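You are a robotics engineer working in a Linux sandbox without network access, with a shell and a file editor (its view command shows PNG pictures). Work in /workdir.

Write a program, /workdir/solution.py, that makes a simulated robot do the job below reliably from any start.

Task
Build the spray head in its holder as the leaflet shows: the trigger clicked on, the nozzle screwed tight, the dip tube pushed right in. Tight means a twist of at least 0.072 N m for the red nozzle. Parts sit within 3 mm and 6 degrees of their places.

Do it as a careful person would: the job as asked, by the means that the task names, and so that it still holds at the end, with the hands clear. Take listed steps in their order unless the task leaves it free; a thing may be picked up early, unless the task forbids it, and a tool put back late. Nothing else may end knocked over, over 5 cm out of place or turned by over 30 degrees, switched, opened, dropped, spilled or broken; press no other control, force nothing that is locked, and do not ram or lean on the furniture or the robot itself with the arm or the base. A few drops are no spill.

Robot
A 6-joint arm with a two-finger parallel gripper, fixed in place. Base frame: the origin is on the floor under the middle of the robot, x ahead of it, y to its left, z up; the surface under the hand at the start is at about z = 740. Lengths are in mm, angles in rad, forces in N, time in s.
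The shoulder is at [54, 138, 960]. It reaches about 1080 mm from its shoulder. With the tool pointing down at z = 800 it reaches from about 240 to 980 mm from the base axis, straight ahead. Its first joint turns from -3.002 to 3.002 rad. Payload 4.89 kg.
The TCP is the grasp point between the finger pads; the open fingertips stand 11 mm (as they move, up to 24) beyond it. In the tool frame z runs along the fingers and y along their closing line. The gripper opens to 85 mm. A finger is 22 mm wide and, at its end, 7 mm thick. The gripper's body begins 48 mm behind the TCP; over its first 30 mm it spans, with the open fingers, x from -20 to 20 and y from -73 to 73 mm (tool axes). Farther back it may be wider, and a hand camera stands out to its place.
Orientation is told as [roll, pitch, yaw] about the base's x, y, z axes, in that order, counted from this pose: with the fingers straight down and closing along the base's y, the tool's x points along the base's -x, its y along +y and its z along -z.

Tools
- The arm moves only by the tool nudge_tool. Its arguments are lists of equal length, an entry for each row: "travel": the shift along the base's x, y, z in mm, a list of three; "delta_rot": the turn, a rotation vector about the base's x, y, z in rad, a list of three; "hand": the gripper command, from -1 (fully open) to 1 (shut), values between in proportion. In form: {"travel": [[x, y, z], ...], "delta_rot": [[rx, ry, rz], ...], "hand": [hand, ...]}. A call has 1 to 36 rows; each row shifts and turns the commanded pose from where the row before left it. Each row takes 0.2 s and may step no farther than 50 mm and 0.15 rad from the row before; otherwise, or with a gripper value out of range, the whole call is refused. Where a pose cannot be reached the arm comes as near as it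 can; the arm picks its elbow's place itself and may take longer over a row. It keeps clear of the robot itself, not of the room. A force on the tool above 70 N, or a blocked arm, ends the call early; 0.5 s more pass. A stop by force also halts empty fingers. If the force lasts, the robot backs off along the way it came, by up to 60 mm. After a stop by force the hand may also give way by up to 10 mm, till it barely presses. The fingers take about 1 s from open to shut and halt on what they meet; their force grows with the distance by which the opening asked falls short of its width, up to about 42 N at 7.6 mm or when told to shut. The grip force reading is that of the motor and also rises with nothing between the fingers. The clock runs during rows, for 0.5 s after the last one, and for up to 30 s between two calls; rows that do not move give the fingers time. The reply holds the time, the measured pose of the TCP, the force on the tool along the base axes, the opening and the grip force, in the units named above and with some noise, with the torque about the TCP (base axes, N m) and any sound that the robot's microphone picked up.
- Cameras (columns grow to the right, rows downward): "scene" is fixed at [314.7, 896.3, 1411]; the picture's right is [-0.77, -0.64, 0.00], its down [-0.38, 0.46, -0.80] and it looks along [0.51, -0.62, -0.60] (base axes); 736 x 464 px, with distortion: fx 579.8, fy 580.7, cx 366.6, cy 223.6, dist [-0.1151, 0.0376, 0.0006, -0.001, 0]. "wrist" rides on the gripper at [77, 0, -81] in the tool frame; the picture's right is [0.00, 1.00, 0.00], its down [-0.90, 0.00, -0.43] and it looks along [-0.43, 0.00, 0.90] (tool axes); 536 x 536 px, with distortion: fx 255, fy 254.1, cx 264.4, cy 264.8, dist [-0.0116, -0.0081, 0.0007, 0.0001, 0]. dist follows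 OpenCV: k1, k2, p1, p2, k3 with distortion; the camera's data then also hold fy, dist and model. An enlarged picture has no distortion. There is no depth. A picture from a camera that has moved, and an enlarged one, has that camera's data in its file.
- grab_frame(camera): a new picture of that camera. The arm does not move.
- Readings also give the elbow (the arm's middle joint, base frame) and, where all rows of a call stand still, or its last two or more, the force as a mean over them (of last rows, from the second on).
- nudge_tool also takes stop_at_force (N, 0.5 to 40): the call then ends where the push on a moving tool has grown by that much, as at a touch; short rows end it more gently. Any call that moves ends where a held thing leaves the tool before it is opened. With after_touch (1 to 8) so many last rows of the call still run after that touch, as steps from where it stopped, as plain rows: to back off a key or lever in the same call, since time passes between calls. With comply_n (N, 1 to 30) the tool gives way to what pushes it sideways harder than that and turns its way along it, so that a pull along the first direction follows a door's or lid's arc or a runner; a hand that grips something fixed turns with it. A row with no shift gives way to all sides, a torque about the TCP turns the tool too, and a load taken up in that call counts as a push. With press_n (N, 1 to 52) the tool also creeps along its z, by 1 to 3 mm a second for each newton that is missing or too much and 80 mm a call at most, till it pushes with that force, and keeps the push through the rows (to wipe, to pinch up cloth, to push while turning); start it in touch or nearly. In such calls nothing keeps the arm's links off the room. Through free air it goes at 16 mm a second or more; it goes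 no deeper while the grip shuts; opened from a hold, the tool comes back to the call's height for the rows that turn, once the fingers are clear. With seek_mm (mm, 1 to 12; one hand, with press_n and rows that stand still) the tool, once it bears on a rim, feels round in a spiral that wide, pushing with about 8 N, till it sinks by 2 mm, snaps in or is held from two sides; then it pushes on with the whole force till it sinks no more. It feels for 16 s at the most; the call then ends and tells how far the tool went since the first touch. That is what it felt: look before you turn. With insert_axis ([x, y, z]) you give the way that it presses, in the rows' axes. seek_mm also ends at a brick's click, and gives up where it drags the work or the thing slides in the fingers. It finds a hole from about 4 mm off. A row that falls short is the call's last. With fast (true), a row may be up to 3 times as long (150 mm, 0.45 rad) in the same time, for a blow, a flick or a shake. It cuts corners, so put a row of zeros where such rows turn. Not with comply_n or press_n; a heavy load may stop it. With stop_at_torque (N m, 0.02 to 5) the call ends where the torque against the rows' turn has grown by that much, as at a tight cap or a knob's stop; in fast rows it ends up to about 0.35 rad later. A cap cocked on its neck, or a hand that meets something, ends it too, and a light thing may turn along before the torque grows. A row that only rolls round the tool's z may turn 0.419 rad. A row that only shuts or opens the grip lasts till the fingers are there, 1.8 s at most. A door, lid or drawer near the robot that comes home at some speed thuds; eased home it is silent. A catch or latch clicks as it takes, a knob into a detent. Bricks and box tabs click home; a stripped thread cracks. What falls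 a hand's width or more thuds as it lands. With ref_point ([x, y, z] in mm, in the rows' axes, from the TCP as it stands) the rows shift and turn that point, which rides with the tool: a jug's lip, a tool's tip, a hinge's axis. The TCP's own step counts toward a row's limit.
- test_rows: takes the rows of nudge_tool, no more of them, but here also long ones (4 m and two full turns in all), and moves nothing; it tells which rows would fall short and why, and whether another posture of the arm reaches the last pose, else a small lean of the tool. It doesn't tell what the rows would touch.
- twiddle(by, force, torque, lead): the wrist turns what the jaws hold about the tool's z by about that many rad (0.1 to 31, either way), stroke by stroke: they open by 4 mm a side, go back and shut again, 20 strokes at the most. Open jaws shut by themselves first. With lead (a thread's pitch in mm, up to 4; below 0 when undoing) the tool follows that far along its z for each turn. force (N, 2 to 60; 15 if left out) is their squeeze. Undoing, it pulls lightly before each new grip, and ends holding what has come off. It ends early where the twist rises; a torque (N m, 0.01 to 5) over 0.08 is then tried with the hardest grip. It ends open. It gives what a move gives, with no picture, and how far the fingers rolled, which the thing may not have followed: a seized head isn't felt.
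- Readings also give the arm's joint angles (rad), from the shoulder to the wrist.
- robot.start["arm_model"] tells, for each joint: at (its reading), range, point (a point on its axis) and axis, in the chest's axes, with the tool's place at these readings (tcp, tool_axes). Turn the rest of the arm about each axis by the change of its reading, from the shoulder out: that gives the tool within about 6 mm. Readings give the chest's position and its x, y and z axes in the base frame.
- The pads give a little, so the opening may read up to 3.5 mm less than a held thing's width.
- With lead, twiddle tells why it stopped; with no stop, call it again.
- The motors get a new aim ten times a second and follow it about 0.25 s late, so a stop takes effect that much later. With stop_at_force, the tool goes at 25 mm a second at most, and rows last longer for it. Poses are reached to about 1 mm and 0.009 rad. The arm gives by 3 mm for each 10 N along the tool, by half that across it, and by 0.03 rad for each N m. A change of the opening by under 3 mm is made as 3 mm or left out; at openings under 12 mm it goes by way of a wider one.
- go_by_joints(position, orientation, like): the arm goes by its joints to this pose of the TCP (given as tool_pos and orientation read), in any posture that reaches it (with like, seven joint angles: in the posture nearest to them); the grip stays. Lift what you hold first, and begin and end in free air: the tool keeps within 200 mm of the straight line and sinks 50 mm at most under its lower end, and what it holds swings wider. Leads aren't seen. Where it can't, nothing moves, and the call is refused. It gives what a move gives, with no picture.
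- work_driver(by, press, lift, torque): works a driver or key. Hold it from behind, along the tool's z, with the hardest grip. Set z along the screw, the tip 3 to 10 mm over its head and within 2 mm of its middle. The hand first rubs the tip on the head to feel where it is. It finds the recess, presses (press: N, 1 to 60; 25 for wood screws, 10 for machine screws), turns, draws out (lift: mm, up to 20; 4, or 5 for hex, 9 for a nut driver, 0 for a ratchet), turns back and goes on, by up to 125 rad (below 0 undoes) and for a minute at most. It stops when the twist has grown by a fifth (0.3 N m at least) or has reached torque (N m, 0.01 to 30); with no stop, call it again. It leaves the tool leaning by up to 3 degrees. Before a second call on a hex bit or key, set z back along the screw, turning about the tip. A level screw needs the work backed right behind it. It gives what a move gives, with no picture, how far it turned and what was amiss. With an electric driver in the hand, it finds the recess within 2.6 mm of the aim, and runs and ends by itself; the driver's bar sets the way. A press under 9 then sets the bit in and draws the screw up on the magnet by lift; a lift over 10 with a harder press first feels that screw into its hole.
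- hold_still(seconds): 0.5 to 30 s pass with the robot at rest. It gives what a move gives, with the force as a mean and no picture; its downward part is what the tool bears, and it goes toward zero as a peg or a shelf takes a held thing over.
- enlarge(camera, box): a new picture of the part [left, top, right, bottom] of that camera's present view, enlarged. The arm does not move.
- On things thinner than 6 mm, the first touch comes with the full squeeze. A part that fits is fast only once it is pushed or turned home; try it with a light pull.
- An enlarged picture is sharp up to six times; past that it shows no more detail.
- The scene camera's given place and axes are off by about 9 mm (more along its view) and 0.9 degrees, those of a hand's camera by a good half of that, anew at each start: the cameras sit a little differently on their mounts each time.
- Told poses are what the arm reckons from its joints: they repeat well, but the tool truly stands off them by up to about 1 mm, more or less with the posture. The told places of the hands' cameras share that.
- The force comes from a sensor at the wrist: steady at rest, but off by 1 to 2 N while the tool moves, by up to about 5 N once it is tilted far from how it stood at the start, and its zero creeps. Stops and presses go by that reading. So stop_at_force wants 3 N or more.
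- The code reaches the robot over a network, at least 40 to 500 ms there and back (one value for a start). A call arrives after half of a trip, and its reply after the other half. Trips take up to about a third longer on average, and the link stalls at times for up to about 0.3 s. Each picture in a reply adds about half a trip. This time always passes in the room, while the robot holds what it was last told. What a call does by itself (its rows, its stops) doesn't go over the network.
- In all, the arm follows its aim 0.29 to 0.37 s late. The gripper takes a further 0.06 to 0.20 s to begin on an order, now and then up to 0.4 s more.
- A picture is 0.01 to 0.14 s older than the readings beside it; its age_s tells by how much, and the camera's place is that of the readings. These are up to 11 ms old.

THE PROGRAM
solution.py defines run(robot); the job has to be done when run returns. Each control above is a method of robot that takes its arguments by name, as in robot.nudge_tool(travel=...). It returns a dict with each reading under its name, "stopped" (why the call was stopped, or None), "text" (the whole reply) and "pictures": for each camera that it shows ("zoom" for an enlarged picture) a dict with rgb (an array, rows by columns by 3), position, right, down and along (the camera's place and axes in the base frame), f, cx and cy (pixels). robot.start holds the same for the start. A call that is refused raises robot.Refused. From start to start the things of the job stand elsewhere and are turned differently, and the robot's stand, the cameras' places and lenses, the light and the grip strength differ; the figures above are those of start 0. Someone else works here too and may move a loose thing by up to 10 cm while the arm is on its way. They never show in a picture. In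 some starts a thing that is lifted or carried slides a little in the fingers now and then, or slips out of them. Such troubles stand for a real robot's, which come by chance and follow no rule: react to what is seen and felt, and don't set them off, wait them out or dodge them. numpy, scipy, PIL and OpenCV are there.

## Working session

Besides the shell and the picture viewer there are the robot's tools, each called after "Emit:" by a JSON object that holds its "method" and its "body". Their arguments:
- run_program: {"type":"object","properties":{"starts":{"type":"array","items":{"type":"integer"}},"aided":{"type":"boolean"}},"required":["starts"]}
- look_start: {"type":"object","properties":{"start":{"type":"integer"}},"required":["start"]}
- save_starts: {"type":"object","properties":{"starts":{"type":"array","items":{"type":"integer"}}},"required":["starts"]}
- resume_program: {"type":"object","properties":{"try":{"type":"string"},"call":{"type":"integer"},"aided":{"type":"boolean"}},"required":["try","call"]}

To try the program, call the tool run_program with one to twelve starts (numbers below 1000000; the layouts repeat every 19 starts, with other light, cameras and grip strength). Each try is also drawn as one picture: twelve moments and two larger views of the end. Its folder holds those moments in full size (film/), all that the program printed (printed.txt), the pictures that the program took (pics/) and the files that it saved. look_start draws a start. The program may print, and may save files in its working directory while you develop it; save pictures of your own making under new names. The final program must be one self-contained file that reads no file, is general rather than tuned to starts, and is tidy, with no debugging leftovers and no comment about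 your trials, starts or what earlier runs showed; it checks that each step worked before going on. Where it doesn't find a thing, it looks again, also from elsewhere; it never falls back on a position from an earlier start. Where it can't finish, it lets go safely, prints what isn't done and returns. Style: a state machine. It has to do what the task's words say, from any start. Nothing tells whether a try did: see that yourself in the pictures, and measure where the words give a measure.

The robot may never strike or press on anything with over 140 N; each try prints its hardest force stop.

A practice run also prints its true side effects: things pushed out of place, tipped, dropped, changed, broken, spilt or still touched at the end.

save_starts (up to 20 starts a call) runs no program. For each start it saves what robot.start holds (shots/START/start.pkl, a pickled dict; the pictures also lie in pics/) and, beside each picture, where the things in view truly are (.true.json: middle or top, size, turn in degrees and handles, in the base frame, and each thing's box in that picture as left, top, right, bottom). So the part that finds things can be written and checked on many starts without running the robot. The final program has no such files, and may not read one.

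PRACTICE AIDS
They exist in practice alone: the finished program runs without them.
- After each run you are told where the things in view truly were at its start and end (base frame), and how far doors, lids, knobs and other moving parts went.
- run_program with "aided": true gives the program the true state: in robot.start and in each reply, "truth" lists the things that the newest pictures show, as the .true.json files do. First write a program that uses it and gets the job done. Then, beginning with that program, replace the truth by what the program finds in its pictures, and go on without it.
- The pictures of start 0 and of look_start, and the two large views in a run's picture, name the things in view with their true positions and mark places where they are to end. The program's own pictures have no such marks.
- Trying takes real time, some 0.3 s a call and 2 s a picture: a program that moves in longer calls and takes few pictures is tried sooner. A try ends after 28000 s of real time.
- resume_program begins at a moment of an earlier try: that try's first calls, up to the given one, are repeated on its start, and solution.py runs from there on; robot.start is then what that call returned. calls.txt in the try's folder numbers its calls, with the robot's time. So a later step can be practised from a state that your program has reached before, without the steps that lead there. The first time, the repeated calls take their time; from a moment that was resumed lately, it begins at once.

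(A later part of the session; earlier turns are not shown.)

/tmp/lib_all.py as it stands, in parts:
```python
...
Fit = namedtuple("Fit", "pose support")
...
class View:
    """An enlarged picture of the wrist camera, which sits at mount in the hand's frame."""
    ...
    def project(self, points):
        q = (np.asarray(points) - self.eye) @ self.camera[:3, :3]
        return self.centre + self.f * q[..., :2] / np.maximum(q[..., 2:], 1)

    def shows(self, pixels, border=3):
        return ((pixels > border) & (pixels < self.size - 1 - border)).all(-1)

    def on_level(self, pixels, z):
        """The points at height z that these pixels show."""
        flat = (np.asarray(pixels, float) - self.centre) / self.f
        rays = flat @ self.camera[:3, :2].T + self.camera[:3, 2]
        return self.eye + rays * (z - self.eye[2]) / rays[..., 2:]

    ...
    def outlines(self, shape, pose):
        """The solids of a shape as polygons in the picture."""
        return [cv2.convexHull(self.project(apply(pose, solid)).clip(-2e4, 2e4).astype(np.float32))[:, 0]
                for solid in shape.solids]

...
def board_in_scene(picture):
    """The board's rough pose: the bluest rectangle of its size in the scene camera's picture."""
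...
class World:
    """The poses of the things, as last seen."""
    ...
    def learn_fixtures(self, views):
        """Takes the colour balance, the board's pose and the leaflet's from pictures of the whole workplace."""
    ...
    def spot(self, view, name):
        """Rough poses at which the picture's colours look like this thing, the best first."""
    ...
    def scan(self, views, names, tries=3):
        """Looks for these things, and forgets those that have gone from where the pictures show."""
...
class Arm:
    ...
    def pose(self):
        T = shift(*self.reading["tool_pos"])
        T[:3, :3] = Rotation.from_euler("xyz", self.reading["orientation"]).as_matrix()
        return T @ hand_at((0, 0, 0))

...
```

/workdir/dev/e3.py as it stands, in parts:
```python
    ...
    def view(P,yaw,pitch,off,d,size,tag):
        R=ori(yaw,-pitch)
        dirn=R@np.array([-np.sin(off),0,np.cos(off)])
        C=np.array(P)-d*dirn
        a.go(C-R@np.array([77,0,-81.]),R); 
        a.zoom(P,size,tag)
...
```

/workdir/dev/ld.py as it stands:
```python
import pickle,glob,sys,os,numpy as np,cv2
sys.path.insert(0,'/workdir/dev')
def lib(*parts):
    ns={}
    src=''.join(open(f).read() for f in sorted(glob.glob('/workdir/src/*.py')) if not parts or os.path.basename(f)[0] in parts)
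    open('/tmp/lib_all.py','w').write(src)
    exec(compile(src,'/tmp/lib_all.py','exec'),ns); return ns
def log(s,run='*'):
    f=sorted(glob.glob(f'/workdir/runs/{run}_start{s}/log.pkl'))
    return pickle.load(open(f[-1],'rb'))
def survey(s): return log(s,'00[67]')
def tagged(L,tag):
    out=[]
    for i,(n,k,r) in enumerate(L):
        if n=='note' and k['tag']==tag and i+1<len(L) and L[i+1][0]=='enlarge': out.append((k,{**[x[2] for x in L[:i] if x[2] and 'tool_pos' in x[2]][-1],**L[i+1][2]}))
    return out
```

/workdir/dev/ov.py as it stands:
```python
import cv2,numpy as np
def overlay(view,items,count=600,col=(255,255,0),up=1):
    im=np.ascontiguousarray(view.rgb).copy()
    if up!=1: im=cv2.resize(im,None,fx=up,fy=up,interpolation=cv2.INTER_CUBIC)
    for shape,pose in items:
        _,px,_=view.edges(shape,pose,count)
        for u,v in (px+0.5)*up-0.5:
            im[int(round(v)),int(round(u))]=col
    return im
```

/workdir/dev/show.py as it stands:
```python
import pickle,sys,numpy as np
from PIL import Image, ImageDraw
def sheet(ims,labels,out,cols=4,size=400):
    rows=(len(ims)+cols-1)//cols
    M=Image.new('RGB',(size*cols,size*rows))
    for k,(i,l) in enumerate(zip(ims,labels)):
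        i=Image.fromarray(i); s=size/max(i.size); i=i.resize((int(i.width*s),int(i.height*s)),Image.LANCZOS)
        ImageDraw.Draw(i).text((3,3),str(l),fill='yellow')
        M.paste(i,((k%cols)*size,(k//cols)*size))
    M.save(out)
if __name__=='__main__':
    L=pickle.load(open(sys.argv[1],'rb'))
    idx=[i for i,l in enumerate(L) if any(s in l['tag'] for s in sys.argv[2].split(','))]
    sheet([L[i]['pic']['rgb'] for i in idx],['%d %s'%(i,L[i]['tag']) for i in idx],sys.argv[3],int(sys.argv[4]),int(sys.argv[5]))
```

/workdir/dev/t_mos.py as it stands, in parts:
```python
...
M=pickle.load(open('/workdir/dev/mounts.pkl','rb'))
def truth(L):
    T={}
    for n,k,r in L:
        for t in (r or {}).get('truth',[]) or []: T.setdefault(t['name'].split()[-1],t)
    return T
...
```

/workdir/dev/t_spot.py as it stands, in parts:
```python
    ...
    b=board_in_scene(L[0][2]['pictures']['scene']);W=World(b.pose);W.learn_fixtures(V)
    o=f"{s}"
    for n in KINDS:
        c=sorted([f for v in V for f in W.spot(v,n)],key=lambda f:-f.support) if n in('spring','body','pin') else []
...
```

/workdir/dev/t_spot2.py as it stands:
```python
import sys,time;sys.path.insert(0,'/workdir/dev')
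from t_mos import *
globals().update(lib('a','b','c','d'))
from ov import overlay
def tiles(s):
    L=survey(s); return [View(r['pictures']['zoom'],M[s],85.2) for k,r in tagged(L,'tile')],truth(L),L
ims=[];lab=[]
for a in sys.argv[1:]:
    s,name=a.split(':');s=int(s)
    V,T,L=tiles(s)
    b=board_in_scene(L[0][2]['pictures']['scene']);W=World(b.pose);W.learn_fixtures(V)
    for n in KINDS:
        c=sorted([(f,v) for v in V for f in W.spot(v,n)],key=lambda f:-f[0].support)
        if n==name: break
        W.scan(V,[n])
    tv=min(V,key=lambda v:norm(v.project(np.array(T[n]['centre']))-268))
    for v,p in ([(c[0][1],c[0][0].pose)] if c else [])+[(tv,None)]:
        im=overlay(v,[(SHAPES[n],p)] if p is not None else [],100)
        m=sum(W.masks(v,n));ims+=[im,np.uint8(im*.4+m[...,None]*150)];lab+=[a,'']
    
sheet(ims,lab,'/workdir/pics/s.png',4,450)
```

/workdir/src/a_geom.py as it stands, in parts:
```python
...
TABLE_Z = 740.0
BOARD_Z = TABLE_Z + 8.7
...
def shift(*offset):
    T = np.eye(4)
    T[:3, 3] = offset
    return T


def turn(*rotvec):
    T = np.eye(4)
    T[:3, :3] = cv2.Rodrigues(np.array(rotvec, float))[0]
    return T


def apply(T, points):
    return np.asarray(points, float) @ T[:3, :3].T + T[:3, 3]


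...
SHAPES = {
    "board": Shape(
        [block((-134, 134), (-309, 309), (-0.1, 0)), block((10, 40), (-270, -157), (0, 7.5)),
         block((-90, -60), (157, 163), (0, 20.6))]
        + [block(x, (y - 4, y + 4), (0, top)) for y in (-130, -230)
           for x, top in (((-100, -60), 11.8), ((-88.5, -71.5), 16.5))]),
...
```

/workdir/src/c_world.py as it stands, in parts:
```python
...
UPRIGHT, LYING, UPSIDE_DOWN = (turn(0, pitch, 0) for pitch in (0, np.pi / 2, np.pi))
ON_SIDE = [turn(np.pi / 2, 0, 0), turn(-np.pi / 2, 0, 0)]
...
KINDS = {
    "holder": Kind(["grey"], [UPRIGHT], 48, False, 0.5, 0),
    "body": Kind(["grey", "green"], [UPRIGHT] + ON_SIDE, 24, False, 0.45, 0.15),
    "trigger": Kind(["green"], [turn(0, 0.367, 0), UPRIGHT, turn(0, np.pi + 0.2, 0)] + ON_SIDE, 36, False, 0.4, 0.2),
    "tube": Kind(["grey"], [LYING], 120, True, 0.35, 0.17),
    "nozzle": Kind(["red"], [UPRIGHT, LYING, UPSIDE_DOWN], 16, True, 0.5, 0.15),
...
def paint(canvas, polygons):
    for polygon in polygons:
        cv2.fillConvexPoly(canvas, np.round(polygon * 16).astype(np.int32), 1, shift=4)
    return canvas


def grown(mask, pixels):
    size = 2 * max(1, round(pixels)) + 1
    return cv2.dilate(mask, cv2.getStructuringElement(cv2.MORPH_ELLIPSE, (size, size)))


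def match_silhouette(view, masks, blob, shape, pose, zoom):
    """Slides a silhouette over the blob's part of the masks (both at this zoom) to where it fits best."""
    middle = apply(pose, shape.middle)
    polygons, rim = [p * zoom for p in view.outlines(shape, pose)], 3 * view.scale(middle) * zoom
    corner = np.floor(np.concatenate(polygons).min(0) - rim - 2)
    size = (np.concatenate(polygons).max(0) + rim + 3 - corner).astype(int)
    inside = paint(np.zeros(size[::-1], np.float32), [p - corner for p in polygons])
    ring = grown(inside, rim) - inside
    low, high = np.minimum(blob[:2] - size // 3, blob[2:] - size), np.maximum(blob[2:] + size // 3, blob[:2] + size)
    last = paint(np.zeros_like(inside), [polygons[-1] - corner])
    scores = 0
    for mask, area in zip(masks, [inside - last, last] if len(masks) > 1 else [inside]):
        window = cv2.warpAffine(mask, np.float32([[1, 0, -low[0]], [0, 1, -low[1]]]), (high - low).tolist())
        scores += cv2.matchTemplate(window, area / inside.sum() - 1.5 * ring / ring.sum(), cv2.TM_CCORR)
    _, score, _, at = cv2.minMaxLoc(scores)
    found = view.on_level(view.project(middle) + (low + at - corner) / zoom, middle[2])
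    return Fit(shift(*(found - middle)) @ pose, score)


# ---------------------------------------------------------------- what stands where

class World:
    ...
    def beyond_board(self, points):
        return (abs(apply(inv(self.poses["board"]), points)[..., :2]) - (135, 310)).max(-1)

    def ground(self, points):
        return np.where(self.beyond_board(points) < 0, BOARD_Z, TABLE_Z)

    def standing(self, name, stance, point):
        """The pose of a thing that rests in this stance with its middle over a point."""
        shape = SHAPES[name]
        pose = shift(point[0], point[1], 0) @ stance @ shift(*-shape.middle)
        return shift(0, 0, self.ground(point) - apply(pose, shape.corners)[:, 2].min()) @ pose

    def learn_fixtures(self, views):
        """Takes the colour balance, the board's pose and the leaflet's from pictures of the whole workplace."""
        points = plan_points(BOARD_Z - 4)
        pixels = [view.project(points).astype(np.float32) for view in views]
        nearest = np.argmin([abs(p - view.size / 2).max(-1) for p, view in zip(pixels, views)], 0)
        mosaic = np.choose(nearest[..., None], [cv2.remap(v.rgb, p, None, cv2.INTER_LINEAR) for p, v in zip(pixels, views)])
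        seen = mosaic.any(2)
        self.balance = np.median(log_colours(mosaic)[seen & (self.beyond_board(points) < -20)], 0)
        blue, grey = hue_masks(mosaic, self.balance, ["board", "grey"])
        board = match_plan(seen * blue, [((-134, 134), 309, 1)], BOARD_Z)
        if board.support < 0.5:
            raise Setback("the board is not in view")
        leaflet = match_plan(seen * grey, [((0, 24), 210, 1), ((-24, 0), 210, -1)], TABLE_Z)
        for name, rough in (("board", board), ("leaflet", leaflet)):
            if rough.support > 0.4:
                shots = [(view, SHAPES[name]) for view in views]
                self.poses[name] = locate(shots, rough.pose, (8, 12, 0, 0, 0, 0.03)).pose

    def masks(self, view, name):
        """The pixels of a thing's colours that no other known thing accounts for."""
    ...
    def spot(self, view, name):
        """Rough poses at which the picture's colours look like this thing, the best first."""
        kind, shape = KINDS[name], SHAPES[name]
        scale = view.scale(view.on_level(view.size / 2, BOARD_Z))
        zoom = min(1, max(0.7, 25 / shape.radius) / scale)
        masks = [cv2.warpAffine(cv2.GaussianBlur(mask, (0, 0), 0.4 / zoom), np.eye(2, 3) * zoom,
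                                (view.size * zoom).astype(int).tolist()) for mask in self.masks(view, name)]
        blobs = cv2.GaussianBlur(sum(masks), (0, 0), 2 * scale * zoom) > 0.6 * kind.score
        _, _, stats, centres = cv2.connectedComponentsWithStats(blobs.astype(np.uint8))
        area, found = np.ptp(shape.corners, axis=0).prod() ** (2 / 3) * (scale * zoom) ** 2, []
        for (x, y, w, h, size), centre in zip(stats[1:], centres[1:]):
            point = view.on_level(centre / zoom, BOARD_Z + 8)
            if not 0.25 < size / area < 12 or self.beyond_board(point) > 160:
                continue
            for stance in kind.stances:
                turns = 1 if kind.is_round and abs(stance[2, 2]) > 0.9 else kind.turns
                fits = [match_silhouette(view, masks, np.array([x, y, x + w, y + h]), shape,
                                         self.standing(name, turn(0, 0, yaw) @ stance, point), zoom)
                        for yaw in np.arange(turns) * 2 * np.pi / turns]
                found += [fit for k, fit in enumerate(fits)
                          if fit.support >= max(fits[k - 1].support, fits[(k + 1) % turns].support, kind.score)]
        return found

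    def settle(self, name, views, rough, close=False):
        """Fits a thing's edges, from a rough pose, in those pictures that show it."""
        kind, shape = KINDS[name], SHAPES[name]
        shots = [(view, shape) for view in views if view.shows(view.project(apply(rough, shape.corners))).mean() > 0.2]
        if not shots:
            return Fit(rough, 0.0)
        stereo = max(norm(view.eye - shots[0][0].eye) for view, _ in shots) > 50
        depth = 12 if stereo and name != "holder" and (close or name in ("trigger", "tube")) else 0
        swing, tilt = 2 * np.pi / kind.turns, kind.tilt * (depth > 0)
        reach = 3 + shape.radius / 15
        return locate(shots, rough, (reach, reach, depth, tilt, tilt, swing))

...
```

View /workdir/pics/s.png

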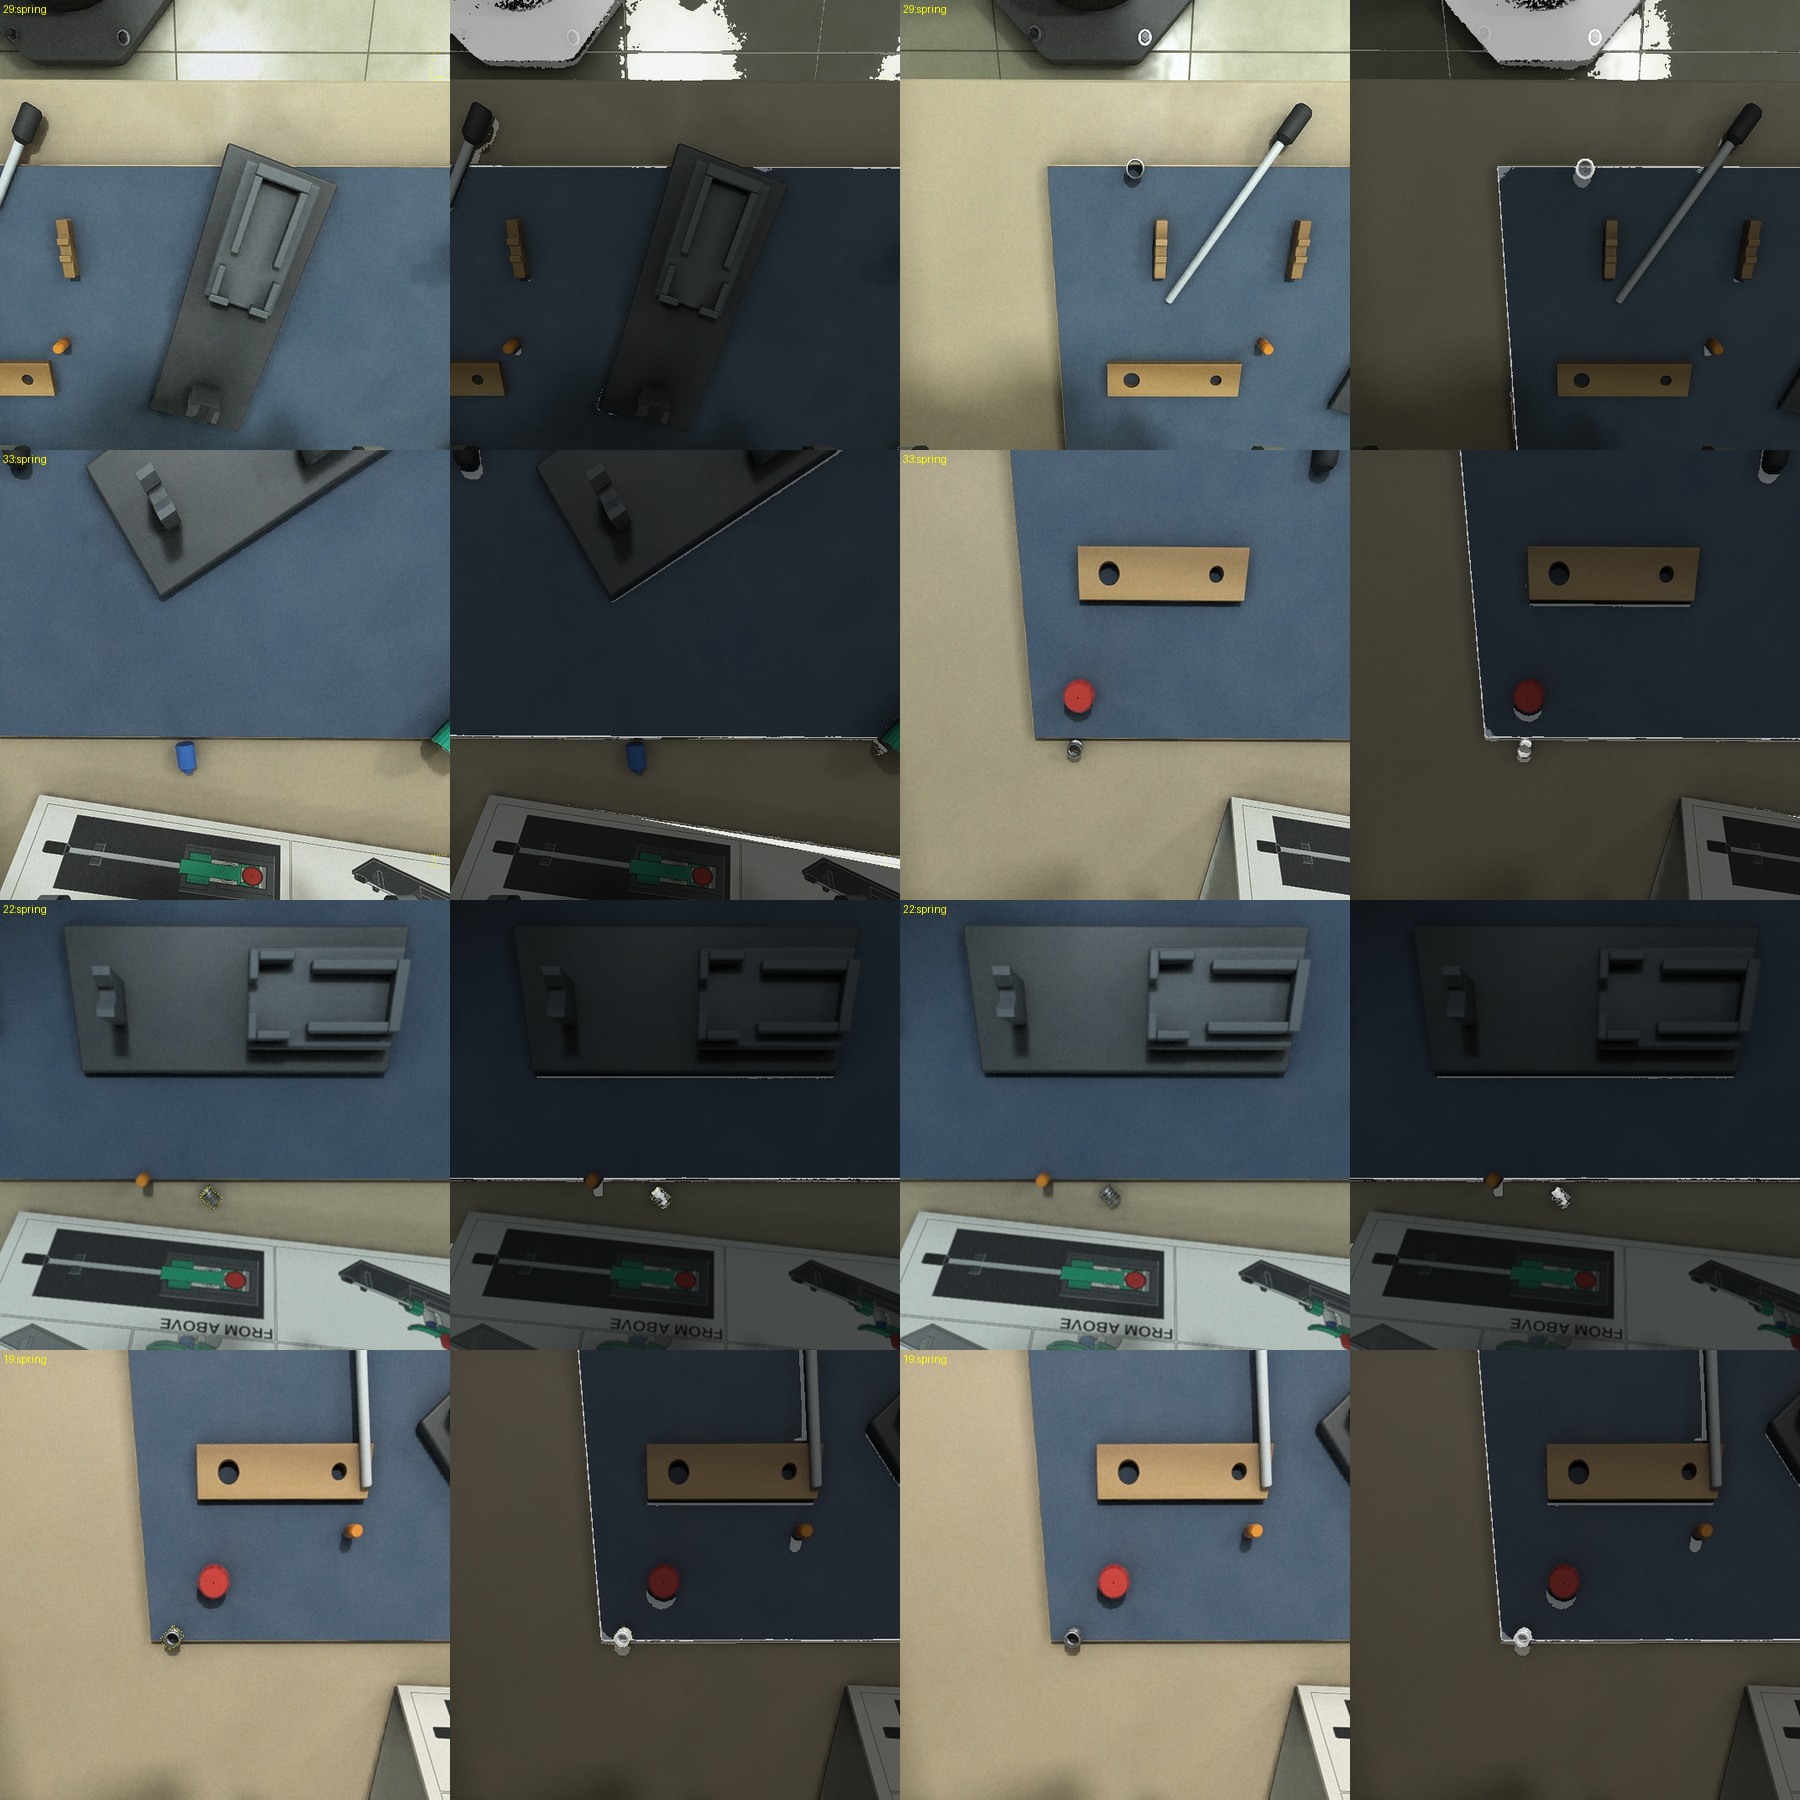

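```bash
cd /workdir && python3 - <<'E'
s=open('src/c_world.py').read()
a=s.index('def match_silhouette');b=s.index('# ---------------------------------------------------------------- what stands where')
s=s[:a]+'''def match_silhouette(view, masks, shape, pose, zoom):
    """Slides a silhouette over the masks (given at this zoom) to where it fits best nearby."""
    middle = apply(pose, shape.middle)
    scale = view.scale(middle) * zoom
    polygons, play = [p * zoom for p in view.outlines(shape, pose)], round(shape.radius * scale)
    corner = np.floor(np.concatenate(polygons).min(0) - 3 * scale - 2)
    size = (np.concatenate(polygons).max(0) + 3 * scale + 3 - corner).astype(int)
    inside = paint(np.zeros(size[::-1], np.float32), [p - corner for p in polygons])
    last = paint(np.zeros_like(inside), [polygons[-1] - corner])
    ring, scores = grown(inside, 3 * scale) - inside, 0
    for mask, area in zip(masks, [inside - last, last] if len(masks) > 1 else [inside]):
        window = cv2.warpAffine(mask, np.c_[np.eye(2), play - corner], (size + 2 * play).tolist())
        scores += cv2.matchTemplate(window, area / inside.sum() - 1.5 * ring / ring.sum(), cv2.TM_CCORR)
    _, score, _, at = cv2.minMaxLoc(scores)
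    found = view.on_level(view.project(middle) + (np.array(at) - play) / zoom, middle[2])
    return Fit(shift(*(found - middle)) @ pose, score)


'''+s[b:]
a=s.index('        blobs = cv2.GaussianBlur(sum(masks)');b=s.index('    def settle(')
s=s[:a]+'''        density = cv2.GaussianBlur(masks[-1], (0, 0), 0.3 * np.ptp(shape.corners, axis=0).min() * scale * zoom)
        peaks = (density >= grown(density, shape.radius * scale * zoom)) & (density > kind.score)
        found = []
        for peak in cv2.connectedComponentsWithStats(peaks.astype(np.uint8))[3][1:] / zoom:
            point = view.on_level(peak, BOARD_Z + 8)
            if self.beyond_board(point) > 160 or not view.shows(peak, 5 * scale):
                continue
            for stance in kind.stances:
                turns = 1 if kind.is_round and abs(stance[2, 2]) > 0.9 else kind.turns
                fits = [match_silhouette(view, masks, shape, self.standing(name, turn(0, 0, yaw) @ stance, point), zoom)
                        for yaw in np.arange(turns) * 2 * np.pi / turns]
                found += [fit for k, fit in enumerate(fits)
                          if fit.support >= max(fits[k - 1].support, fits[(k + 1) % turns].support, kind.score)]
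        return found

'''+s[b:]
s=s.replace("(8, 12, 0, 0, 0, 0.03)","(12, 30, 0, 0, 0, 0.06)")
open('src/c_world.py','w').write(s)
s=open('dev/t_spot.py').read()
s=s.replace('''    o=f"{s}"
''','''    o=f"{s} L{norm(W.middle('leaflet')[:2]-T.get('leaflet',{'centre':[0,0]})['centre'][:2]):.0f} B{norm(W.middle('board')[:2]-T['board']['centre'][:2]):.0f}"
''')
open('dev/t_spot.py','w').write(s)
E
export OMP_NUM_THREADS=1 OPENBLAS_NUM_THREADS=1; (python3 dev/t_spot.py 19 20 21 22 23 24 25 26 27 28 > /tmp/a.txt 2>&1 & python3 dev/t_spot.py 29 30 31 32 33 34 35 36 37 > /tmp/b.txt 2>&1; wait); cat /tmp/a.txt /tmp/b.txt
```

```text
19 L4 B1 | holder 0.87 e1,-0 y-0 | body 0.88 e1,-0 y0 c0.66 | trigger 0.91 e0,1 y1 | tube 0.98 e7,-2!! y1 | nozzle 0.76 e1,-0 | piston 0.93 e2,-1 | pin 0.81 e1,-0 c0.61 | spring 1.00 e2,-0 c0.57 fp0.31  11s
20 L2 B1 | holder 0.90 e1,-0 y0 | body 0.88 e1,-0 y-0 c0.52 | trigger 0.98 e0,-1 y-0 | tube 0.91 e1,-7!! y0 | nozzle 0.90 e1,-0 | piston 0.86 e0,-0 | pin 0.83 e0,-0 c0.61 fp0.36 | spring 0.91 e1,-0 c0.71 fp0.33  9s
21 L5 B2 | holder 0.93 e2,-0 y1 | body NONE | trigger 0.89 e1,3 y-1 | tube 0.75 e19,-6!! y180 | nozzle 0.88 e2,-0 | piston 0.87 e2,-0 | pin 0.85 e2,-0 c0.60 | spring 0.88 e4,-2 c0.74 fp0.43  10s
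22 L4 B2 | holder 0.89 e2,-0 y0 | body 0.66 e7,-9!! y1 c0.64 | trigger 0.86 e2,-1 y-0 | tube 0.94 e2,-0 y-0 | nozzle 0.97 e2,0 | piston 0.93 e2,-0 | pin 0.74 e2,-0 c0.65 fp0.35 | spring 0.90 e2,-0 c0.53 fp0.38  10s
23 L5 B2 | holder 0.91 e2,-0 y-0 | body NONE | trigger 0.93 e2,2 y1 | tube 0.95 e1,3 y0 | nozzle 0.90 e2,-0 | piston 0.98 e0,-1 | pin 0.87 e1,-0 c0.62 | spring 0.97 e2,-0 c0.86 fp0.31  9s
24 L1 B1 | holder 0.81 e2,-0 y0 | body NONE | trigger 0.91 e2,0 y-0 | tube NONE | nozzle 0.99 e2,0 | piston 1.00 e2,-1 | pin 0.77 e1,-0 c0.70 | spring 0.97 e1,-0 c0.65 fp0.43  13s
25 L3 B1 | holder 0.90 e1,-0 y-0 | body 0.82 e1,-0 y0 c0.77 | trigger 0.91 e2,-1 y-0 | tube 0.92 e7,1!! y0 | nozzle 0.82 e1,-0 | piston 0.81 e1,-0 | pin 0.85 e1,-0 c0.59 fp0.40 | spring 0.70 e1,-1 c0.79 fp0.33  9s
26 L4 B1 | holder 0.94 e1,-0 y0 | body 0.87 e1,-0 y-0 c0.61 | trigger 0.91 e1,2 y-0 | tube 0.95 e0,1 y0 | nozzle 0.84 e1,-0 | piston 0.91 e1,-0 | pin 0.92 e1,-0 c0.63 | spring 0.96 e1,-0 c0.76 fp0.29  9s
27 L3 B2 | holder 0.88 e1,-0 y-0 | body 0.76 e1,-0 y0 c0.56 | trigger 0.95 e3,-5!! y2 | tube 0.96 e3,-9!! y-0 | nozzle 0.96 e2,0 | piston 0.82 e1,-0 | pin 0.85 e1,-0 c0.68 fp0.38 | spring 0.87 e1,-0 c0.77 fp0.30  9s
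28 L3 B1 | holder 0.88 e1,-0 y1 | body NONE | trigger 0.90 e0,-1 y-0 | tube 0.96 e2,-10!! y-0 | nozzle 0.81 e0,-0 | piston 0.98 e1,-1 | pin 0.81 e1,-0 c0.58 | spring 0.94 e1,-0 c0.40 fp0.38  10s
29 L3 B1 | holder 0.94 e5,-0 y-0 | body NONE | trigger 0.90 e1,-1 y0 | tube NONE | nozzle 0.96 e0,0 | piston 1.00 e1,-1 | pin 0.89 e1,-0 c0.64 | spring 0.69 e110,-10!! c0.51 fp0.51  9s
30 L3 B1 | holder 0.92 e1,-0 y1 | body 0.63 e22,-20!! y5 c0.49 | trigger 0.98 e1,1 y-0 | tube NONE | nozzle 0.97 e1,0 | piston 0.87 e1,-0 | pin 0.91 e0,-0 c0.72 fp0.36 | spring 0.94 e2,-0 c0.85 fp0.37  10s
31 L4 B1 | holder 0.87 e1,-0 y0 | body 0.62 e5,-9!! y1 c0.83 | trigger 0.93 e1,-1 y-0 | tube 0.92 e5,-6!! y1 | nozzle 0.97 e1,0 | piston 0.94 e1,-0 | pin 0.95 e1,-0 c0.59 | spring 1.00 e1,-1 c0.61  9s
32 L3 B0 | holder 0.86 e1,-0 y0 | body NONE | trigger 0.92 e1,-1 y1 | tube 0.93 e1,4 y0 | nozzle 0.90 e0,-0 | piston 0.91 e0,-0 | pin 0.85 e0,-0 c0.59 | spring 1.00 e1,-0 c0.64 fp0.32  27s
33 L6 B2 | holder 0.96 e2,-0 y0 | body NONE | trigger 0.96 e2,-1 y0 | tube 0.96 e2,1 y0 | nozzle 0.89 e2,-0 | piston 1.00 e2,1 | pin 0.94 e1,-0 c0.80 | spring 0.97 e4,-0 c0.44 fp0.32  9s
34 L2 B3 | holder 0.84 e3,-0 y0 | body 0.87 e3,-0 y-0 c0.58 | trigger 0.95 e4,-3 y-0 | tube 0.95 e3,-3 y0 | nozzle 0.87 e3,-0 | piston 0.89 e3,-1 | pin 0.92 e4,-0 c0.62 | spring 0.88 e1,-2 c0.57 fp0.47  9s
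35 L2 B1 | holder 0.85 e1,-0 y-0 | body 0.83 e1,-0 y-0 c0.79 | trigger 0.90 e3,-7!! y0 | tube 0.96 e1,-2 y-0 | nozzle 0.88 e1,-0 | piston 0.86 e0,-0 | pin 0.94 e1,-0 c0.56 | spring 1.00 e2,-0 c0.60 fp0.41  11s
36 L6 B3 | holder 0.87 e3,-0 y0 | body NONE | trigger 0.90 e2,2 y-0 | tube 0.93 e3,1 y0 | nozzle 0.86 e3,-0 | piston 0.95 e3,-0 | pin 0.92 e3,-0 c0.60 | spring 0.72 e3,-0 c0.59 fp0.26  11s
37 L2 B1 | holder 0.91 e1,-0 y0 | body NONE | trigger 0.89 e0,1 y0 | tube 0.89 e2,2 y-0 | nozzle 0.77 e1,-0 | piston 0.91 e1,1 | pin 0.68 e1,-0 c0.58 | spring 1.00 e2,-0 c0.68 fp0.34  8s
```

```bash
cd /workdir && python3 - <<'E'
s=open('src/c_world.py').read()
a=s.index('        density = cv2.GaussianBlur(masks[-1]');b=s.index('            for stance in kind.stances:')
s=s[:a]+'''        thickness = np.ptp(shape.corners, axis=0).min() * scale * zoom
        density = cv2.GaussianBlur(masks[-1], (0, 0), 0.3 * thickness)
        peaks = (density >= grown(density, thickness)) & (density > kind.score)
        found, tried = [], []
        for peak in cv2.connectedComponentsWithStats(peaks.astype(np.uint8))[3][1:] / zoom:
            point = view.on_level(peak, BOARD_Z + 8)
            if (self.beyond_board(point) > 160 or not view.shows(peak, 5 * scale)
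                    or any(norm(point - other) < shape.radius / 2 for other in tried)):
                continue
            tried.append(point)
'''+s[b:]
s=s.replace("[UPRIGHT] + ON_SIDE, 24, False, 0.45","[UPRIGHT] + ON_SIDE, 36, False, 0.3").replace("36, False, 0.4, 0.2","36, False, 0.35, 0.2").replace("120, True, 0.35","120, True, 0.3").replace("48, False, 0.5, 0","48, False, 0.4, 0")
s=s.replace("tries=3","tries=4")
open('src/c_world.py','w').write(s)
E
export OMP_NUM_THREADS=1 OPENBLAS_NUM_THREADS=1; (python3 dev/t_spot.py 19 20 21 22 23 24 25 26 27 28 > /tmp/a.txt 2>&1 & python3 dev/t_spot.py 29 30 31 32 33 34 35 36 37 > /tmp/b.txt 2>&1; wait); cat /tmp/a.txt /tmp/b.txt
```

```text
19 L4 B1 | holder 0.87 e1,-0 y-0 | body 0.87 e1,-0 y0 c0.77 fp0.35 | trigger 0.91 e0,1 y1 | tube 0.98 e1,-2 y1 | nozzle 0.76 e1,-0 | piston 0.93 e2,-1 | pin 0.81 e1,-0 c0.61 | spring 1.00 e2,-0 c0.57  9s
20 L2 B1 | holder 0.90 e1,-0 y0 | body 0.88 e1,-0 y-0 c0.48 | trigger 0.98 e0,-1 y-0 | tube 0.91 e1,-7!! y0 | nozzle 0.90 e1,-0 | piston 0.86 e0,-0 | pin 0.83 e0,-0 c0.61 fp0.36 | spring 0.91 e1,-0 c0.71 fp0.33  8s
21 L5 B2 | holder 0.93 e2,-0 y1 | body 0.89 e2,-0 y0 c0.38 | trigger 0.89 e1,3 y-1 | tube 0.93 e1,-6!! y-0 | nozzle 0.88 e2,-0 | piston 0.87 e2,-0 | pin 0.85 e2,-0 c0.60 | spring 0.88 e4,-2 c0.74  10s
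22 L4 B2 | holder 0.89 e2,-0 y0 | body 0.53 e2,-9!! y1 c0.70 | trigger 0.86 e2,-1 y-0 | tube 0.96 e2,0 y-0 | nozzle 0.97 e2,0 | piston 0.93 e2,-0 | pin 0.74 e2,-0 c0.65 fp0.35 | spring 0.90 e2,-0 c0.53 fp0.38  11s
23 L5 B2 | holder 0.91 e2,-0 y-0 | body 0.66 e5,-9!! y0 c0.44 | trigger 0.94 e2,3 y1 | tube 0.95 e1,3 y0 | nozzle 0.90 e2,-0 | piston 0.98 e0,-1 | pin 0.87 e1,-0 c0.62 | spring 0.97 e2,-0 c0.86 fp0.31  10s
24 L1 B1 | holder 0.81 e2,-0 y0 | body 0.77 e1,-0 y-0 c0.44 | trigger 0.91 e2,0 y-0 | tube 0.97 e3,3 y0 | nozzle 0.99 e2,0 | piston 1.00 e2,-1 | pin 0.77 e1,-0 c0.70 | spring 0.97 e1,-0 c0.65 fp0.28  12s
25 L3 B1 | holder 0.90 e1,-0 y-0 | body 0.82 e1,-0 y0 c0.77 fp0.33 | trigger 0.91 e2,-1 y-0 | tube 0.93 e1,1 y0 | nozzle 0.82 e1,-0 | piston 0.81 e1,-0 | pin 0.85 e1,-0 c0.59 fp0.40 | spring 0.70 e1,-1 c0.79 fp0.33  11s
26 L4 B1 | holder 0.94 e1,-0 y0 | body 0.88 e1,-0 y-0 c0.82 fp0.30 | trigger 0.91 e1,2 y-0 | tube 0.95 e0,1 y0 | nozzle 0.84 e1,-0 | piston 0.91 e1,-0 | pin 0.92 e1,-0 c0.63 | spring 0.96 e1,-0 c0.76 fp0.29  11s
27 L3 B2 | holder 0.88 e1,-0 y-0 | body 0.75 e1,-0 y0 c0.56 | trigger 0.95 e3,-5!! y2 | tube 0.96 e3,-9!! y-0 | nozzle 0.96 e2,0 | piston 0.82 e1,-0 | pin 0.85 e1,-0 c0.68 fp0.38 | spring 0.87 e1,-0 c0.77 fp0.28  10s
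28 L3 B1 | holder 0.88 e1,-0 y1 | body 0.55 e26,-29!! y9 c0.46 | trigger 0.90 e0,-1 y-0 | tube 0.96 e2,-10!! y-0 | nozzle 0.81 e0,-0 | piston 0.98 e1,-1 | pin 0.81 e1,-0 c0.58 | spring 0.86 e2,-1 c0.40 fp0.38  9s
29 L3 B1 | holder 0.94 e5,-0 y-0 | body 0.78 e1,-0 y0 c0.40 | trigger 0.90 e1,-1 y0 | tube 0.94 e0,1 y-0 | nozzle 0.96 e0,0 | piston 1.00 e1,-1 | pin 0.89 e1,-0 c0.64 | spring 0.83 e5,-2!! c0.45 fp0.37  10s
30 L3 B1 | holder 0.92 e1,-0 y0 | body 0.85 e0,-0 y0 c0.49 | trigger 0.98 e1,1 y-0 | tube 0.97 e2,1 y0 | nozzle 0.97 e1,0 | piston 0.87 e1,-0 | pin 0.91 e0,-0 c0.72 fp0.38 | spring 0.94 e2,-0 c0.85 fp0.25  10s
31 L4 B1 | holder 0.87 e1,-0 y0 | body 0.63 e5,-9!! y1 c0.80 fp0.34 | trigger 0.93 e1,-1 y-0 | tube 0.91 e4,-4!! y0 | nozzle 0.97 e1,0 | piston 0.94 e1,-0 | pin 0.95 e1,-0 c0.59 | spring 1.00 e1,-1 c0.61  9s
32 L3 B0 | holder 0.86 e1,-0 y0 | body 0.84 e0,-0 y0 c0.43 | trigger 0.92 e1,-1 y1 | tube 0.93 e1,2 y0 | nozzle 0.90 e0,-0 | piston 0.91 e0,-0 | pin 0.85 e0,-0 c0.59 | spring 1.00 e1,-0 c0.64 fp0.32  11s
33 L6 B2 | holder 0.96 e2,-0 y0 | body 0.56 e24,-29!! y1 c0.48 | trigger 0.96 e2,-1 y0 | tube 0.95 e2,1 y0 | nozzle 0.89 e2,-0 | piston 1.00 e2,1 | pin 0.94 e1,-0 c0.80 | spring 0.97 e4,-0 c0.44 fp0.32  9s
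34 L2 B3 | holder 0.84 e3,-0 y0 | body 0.86 e3,-0 y-0 c0.77 | trigger 0.95 e4,-3 y-0 | tube 0.94 e3,-2 y0 | nozzle 0.87 e3,-0 | piston 0.89 e3,-1 | pin 0.92 e4,-0 c0.62 | spring 0.88 e1,-2 c0.57 fp0.47  10s
35 L2 B1 | holder 0.85 e1,-0 y-0 | body 0.84 e1,-0 y-0 c0.79 | trigger 0.90 e0,-0 y-1 | tube 0.96 e1,-3 y-0 | nozzle 0.88 e1,-0 | piston 0.86 e0,-0 | pin 0.94 e1,-0 c0.56 fp0.36 | spring 1.00 e2,-0 c0.60 fp0.32  10s
36 L6 B3 | holder 0.87 e3,-0 y0 | body 0.50 e30,-29!! y6 c0.43 | trigger 0.90 e2,2 y-0 | tube 0.93 e3,1 y0 | nozzle 0.86 e3,-0 | piston 0.95 e3,-0 | pin 0.92 e3,-0 c0.60 | spring 0.72 e3,-0 c0.59 fp0.31  10s
37 L2 B1 | holder 0.91 e1,-0 y0 | body 0.55 e24,-29!! y-4 c0.41 | trigger 0.89 e0,1 y0 | tube 0.88 e1,2 y-1 | nozzle 0.77 e1,-0 | piston 0.91 e1,1 | pin 0.68 e1,-0 c0.58 | spring 1.00 e2,-0 c0.68 fp0.34  11s
```

```bash
cd /workdir && python3 - <<'E'
s=open('src/c_world.py').read()
s=s.replace('''    last = paint(np.zeros_like(inside), [polygons[-1] - corner])
''','''    depths = [norm(apply(pose, solid.mean(0)) - view.eye) for solid in shape.solids]
    before = paint(np.zeros_like(inside), [p - corner for p, depth in zip(polygons, depths) if depth < depths[-1]])
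    last = paint(np.zeros_like(inside), [polygons[-1] - corner]) * (1 - before)
''')
s=s.replace('''    def ground(self, points):
        return np.where(self.beyond_board(points) < 0, BOARD_Z, TABLE_Z)
''','''    def ground(self, points, overhang=0.0):
        return np.where(self.beyond_board(points) < overhang, BOARD_Z, TABLE_Z)
''')
s=s.replace("        return shift(0, 0, self.ground(point) - apply(pose, shape.corners)[:, 2].min()) @ pose\n",'''        return shift(0, 0, self.ground(point, shape.radius / 4) - apply(pose, shape.corners)[:, 2].min()) @ pose

    def grounded(self, view, name, pose):
        """A pose, slid along the line of sight until the thing rests on the board or the table."""
        shape = SHAPES[name]
        middle = apply(pose, shape.middle)
        drop = apply(pose, shape.corners)[:, 2].min() - self.ground(middle, shape.radius / 4)
        return shift(*(view.on_level(view.project(middle), middle[2] - drop) - middle)) @ pose
''')
s=s.replace('''                found += [fit for k, fit in enumerate(fits)''','''                found += [Fit(self.grounded(view, name, fit.pose), fit.support) for k, fit in enumerate(fits)''')
open('src/c_world.py','w').write(s)
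E
export OMP_NUM_THREADS=1 OPENBLAS_NUM_THREADS=1; (python3 dev/t_spot.py 19 20 21 22 23 24 25 26 27 28 > /tmp/a.txt 2>&1 & python3 dev/t_spot.py 29 30 31 32 33 34 35 36 37 > /tmp/b.txt 2>&1; wait); cat /tmp/a.txt /tmp/b.txt | cut -d'|' -f1,3,5,9
```

```text
19 L4 B1 | body 0.87 e1,-0 y0 c0.77 fp0.35 | tube 0.98 e1,-2 y1 | spring 1.00 e2,-0 c0.57  12s
20 L2 B1 | body 0.88 e1,-0 y-0 c0.48 | tube 0.91 e1,-7!! y0 | spring 0.91 e1,-0 c0.71 fp0.33  9s
21 L5 B2 | body 0.89 e2,-0 y0 c0.45 | tube 0.95 e2,3 y-0 | spring 0.88 e4,-2 c0.74  11s
22 L4 B2 | body 0.81 e2,-0 y0 c0.77 | tube 0.96 e2,0 y-0 | spring 0.90 e2,-0 c0.53 fp0.38  12s
23 L5 B2 | body 0.90 e2,-0 y0 c0.50 | tube 0.95 e1,3 y0 | spring 0.97 e2,-0 c0.86 fp0.31  11s
24 L1 B1 | body 0.77 e1,-0 y-0 c0.44 | tube 0.97 e3,3 y0 | spring 0.97 e1,-0 c0.65 fp0.28  12s
25 L3 B1 | body 0.82 e1,-0 y0 c0.79 fp0.36 | tube 0.93 e1,1 y0 | spring 0.70 e1,-1 c0.79 fp0.33  12s
26 L4 B1 | body 0.88 e1,-0 y-0 c0.82 fp0.30 | tube 0.95 e0,1 y0 | spring 0.96 e1,-0 c0.76 fp0.29  10s
27 L3 B2 | body 0.75 e1,-0 y0 c0.61 | tube 0.96 e3,-9!! y-0 | spring 0.87 e1,-0 c0.77 fp0.28  11s
28 L3 B1 | body 0.91 e1,-0 y1 c0.47 | tube 0.96 e2,-10!! y-0 | spring 0.86 e2,-1 c0.40 fp0.38  11s
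29 L3 B1 | body 0.78 e1,-0 y0 c0.41 | tube 0.94 e0,1 y-0 | spring 0.83 e5,-2!! c0.45 fp0.37  11s
30 L3 B1 | body 0.85 e0,-0 y0 c0.50 | tube 0.97 e2,1 y0 | spring 0.94 e2,-0 c0.85 fp0.25  11s
31 L4 B1 | body 0.90 e2,-0 y0 c0.79 fp0.34 | tube 0.91 e4,-4!! y0 | spring 1.00 e1,-1 c0.61  11s
32 L3 B0 | body 0.84 e1,-0 y0 c0.47 | tube 0.92 e1,-4 y1 | spring 1.00 e1,-0 c0.64 fp0.32  12s
33 L6 B2 | body 0.90 e3,-0 y0 c0.51 | tube 0.95 e2,1 y0 | spring 0.93 e3,-0 c0.41 fp0.32  11s
34 L2 B3 | body 0.86 e3,-0 y-0 c0.77 | tube 0.95 e3,-2 y0 | spring 0.88 e1,-2 c0.57 fp0.47  11s
35 L2 B1 | body 0.84 e1,-0 y-0 c0.79 | tube 0.97 e1,3 y-0 | spring 1.00 e2,-0 c0.60 fp0.32  11s
36 L6 B3 | body 0.87 e3,-0 y-1 c0.43 | tube 0.91 e3,10!! y0 | spring 0.72 e3,-0 c0.59 fp0.36  11s
37 L2 B1 | body 0.82 e1,-0 y-0 c0.43 | tube 0.88 e1,2 y-1 | spring 1.00 e2,-0 c0.68 fp0.34  11s
```

```bash
cd /workdir && python3 dev/t_spot2.py 29:body 36:body
```

```text
(no output)
```

View /workdir/pics/s.png

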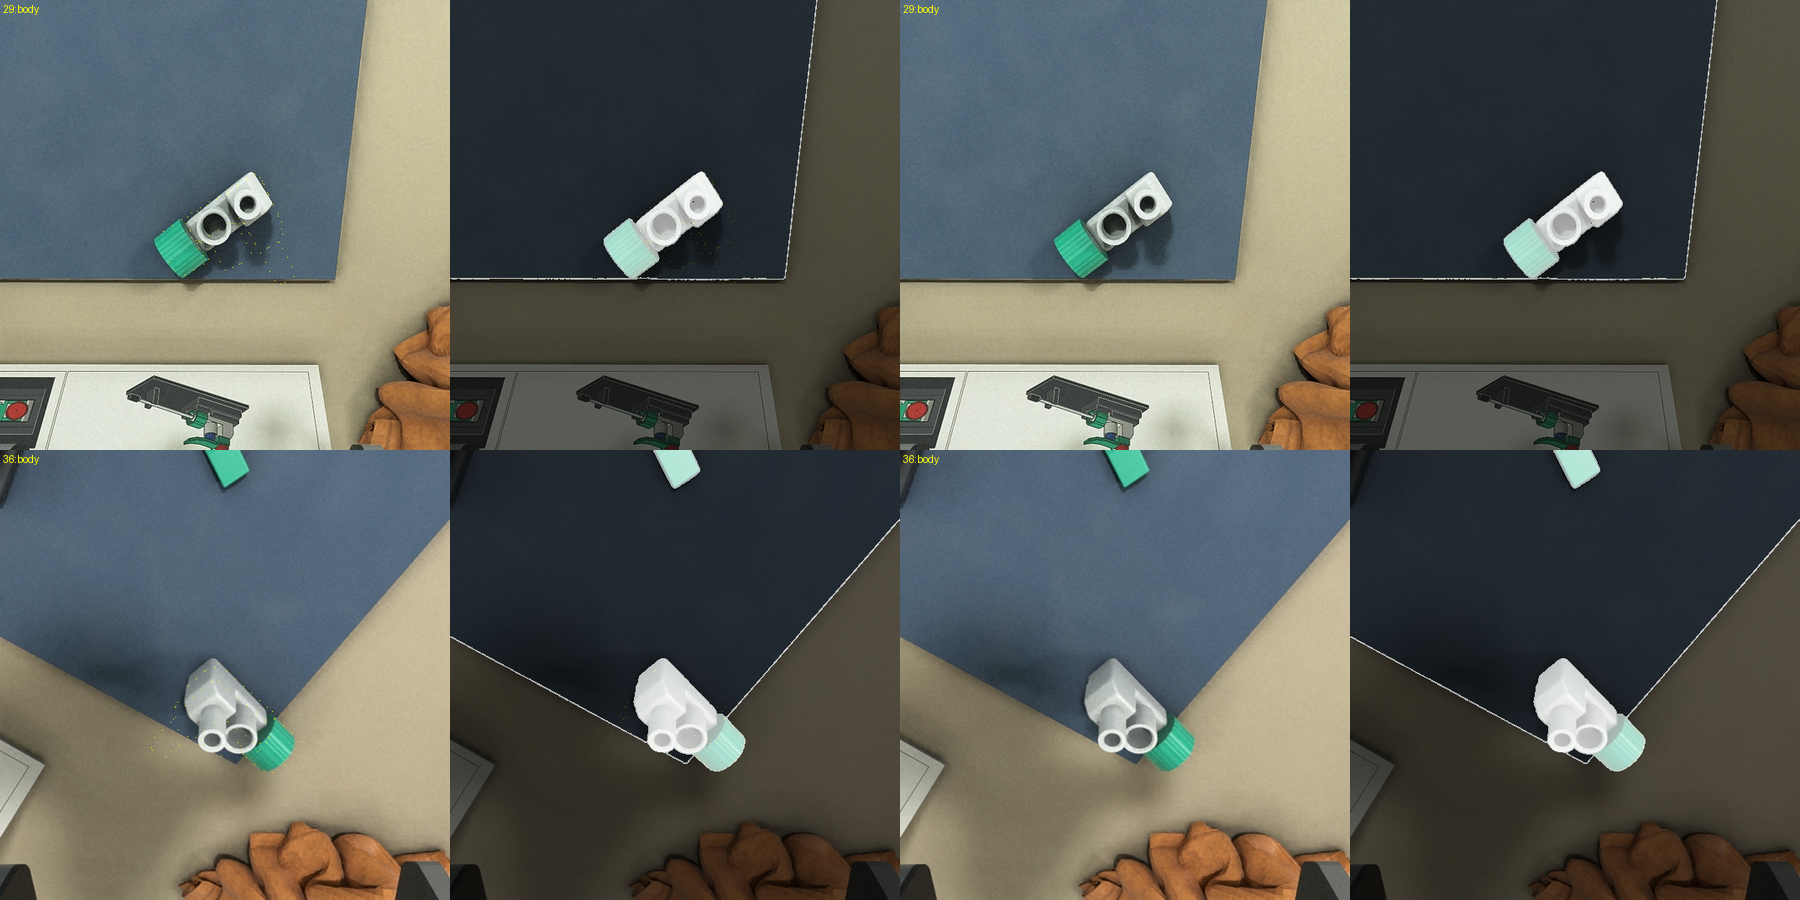

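```bash
cd /workdir && cat > /tmp/dbg.py <<'E'
import sys,time;sys.path.insert(0,'/workdir/dev')
from t_mos import *
globals().update(lib('a','b','c','d'))
s=29;L=survey(s);V=[View(r['pictures']['zoom'],M[s],85.2) for k,r in tagged(L,'tile')];T=truth(L)
b=board_in_scene(L[0][2]['pictures']['scene']);W=World(b.pose);W.learn_fixtures(V);W.scan(V,['holder'])
v=V[5];sh=SHAPES['body'];zoom=.39
masks = [cv2.warpAffine(cv2.GaussianBlur(mask, (0, 0), 0.4 / zoom), np.eye(2, 3) * zoom,(v.size * zoom).astype(int).tolist()) for mask in W.masks(v,'body')]
c=np.array(T['body']['centre'])
for d in (0,15,30):
  print([round(match_silhouette(v,masks,sh,W.standing('body',turn(0,0,np.radians(-54+a)),c+d*np.array([.59,-.81,0])),zoom).support,2) for a in (-10,-5,0,5,10)])
for f in W.spot(v,'body'): print(f.support,f.pose[2,2],apply(f.pose,sh.middle))
E
python3 /tmp/dbg.py
```

```text
[0.4, 0.56, 0.77, 0.54, 0.36]
[0.32, 0.43, 0.61, 0.43, 0.27]
[0.27, 0.39, 0.56, 0.37, 0.24]
0.3466547131538391 1.0 [664.92980889 533.72725708 784.7       ]
0.41408222913742065 6.123233995736765e-17 [682.21535204 548.8558506  765.15      ]
```

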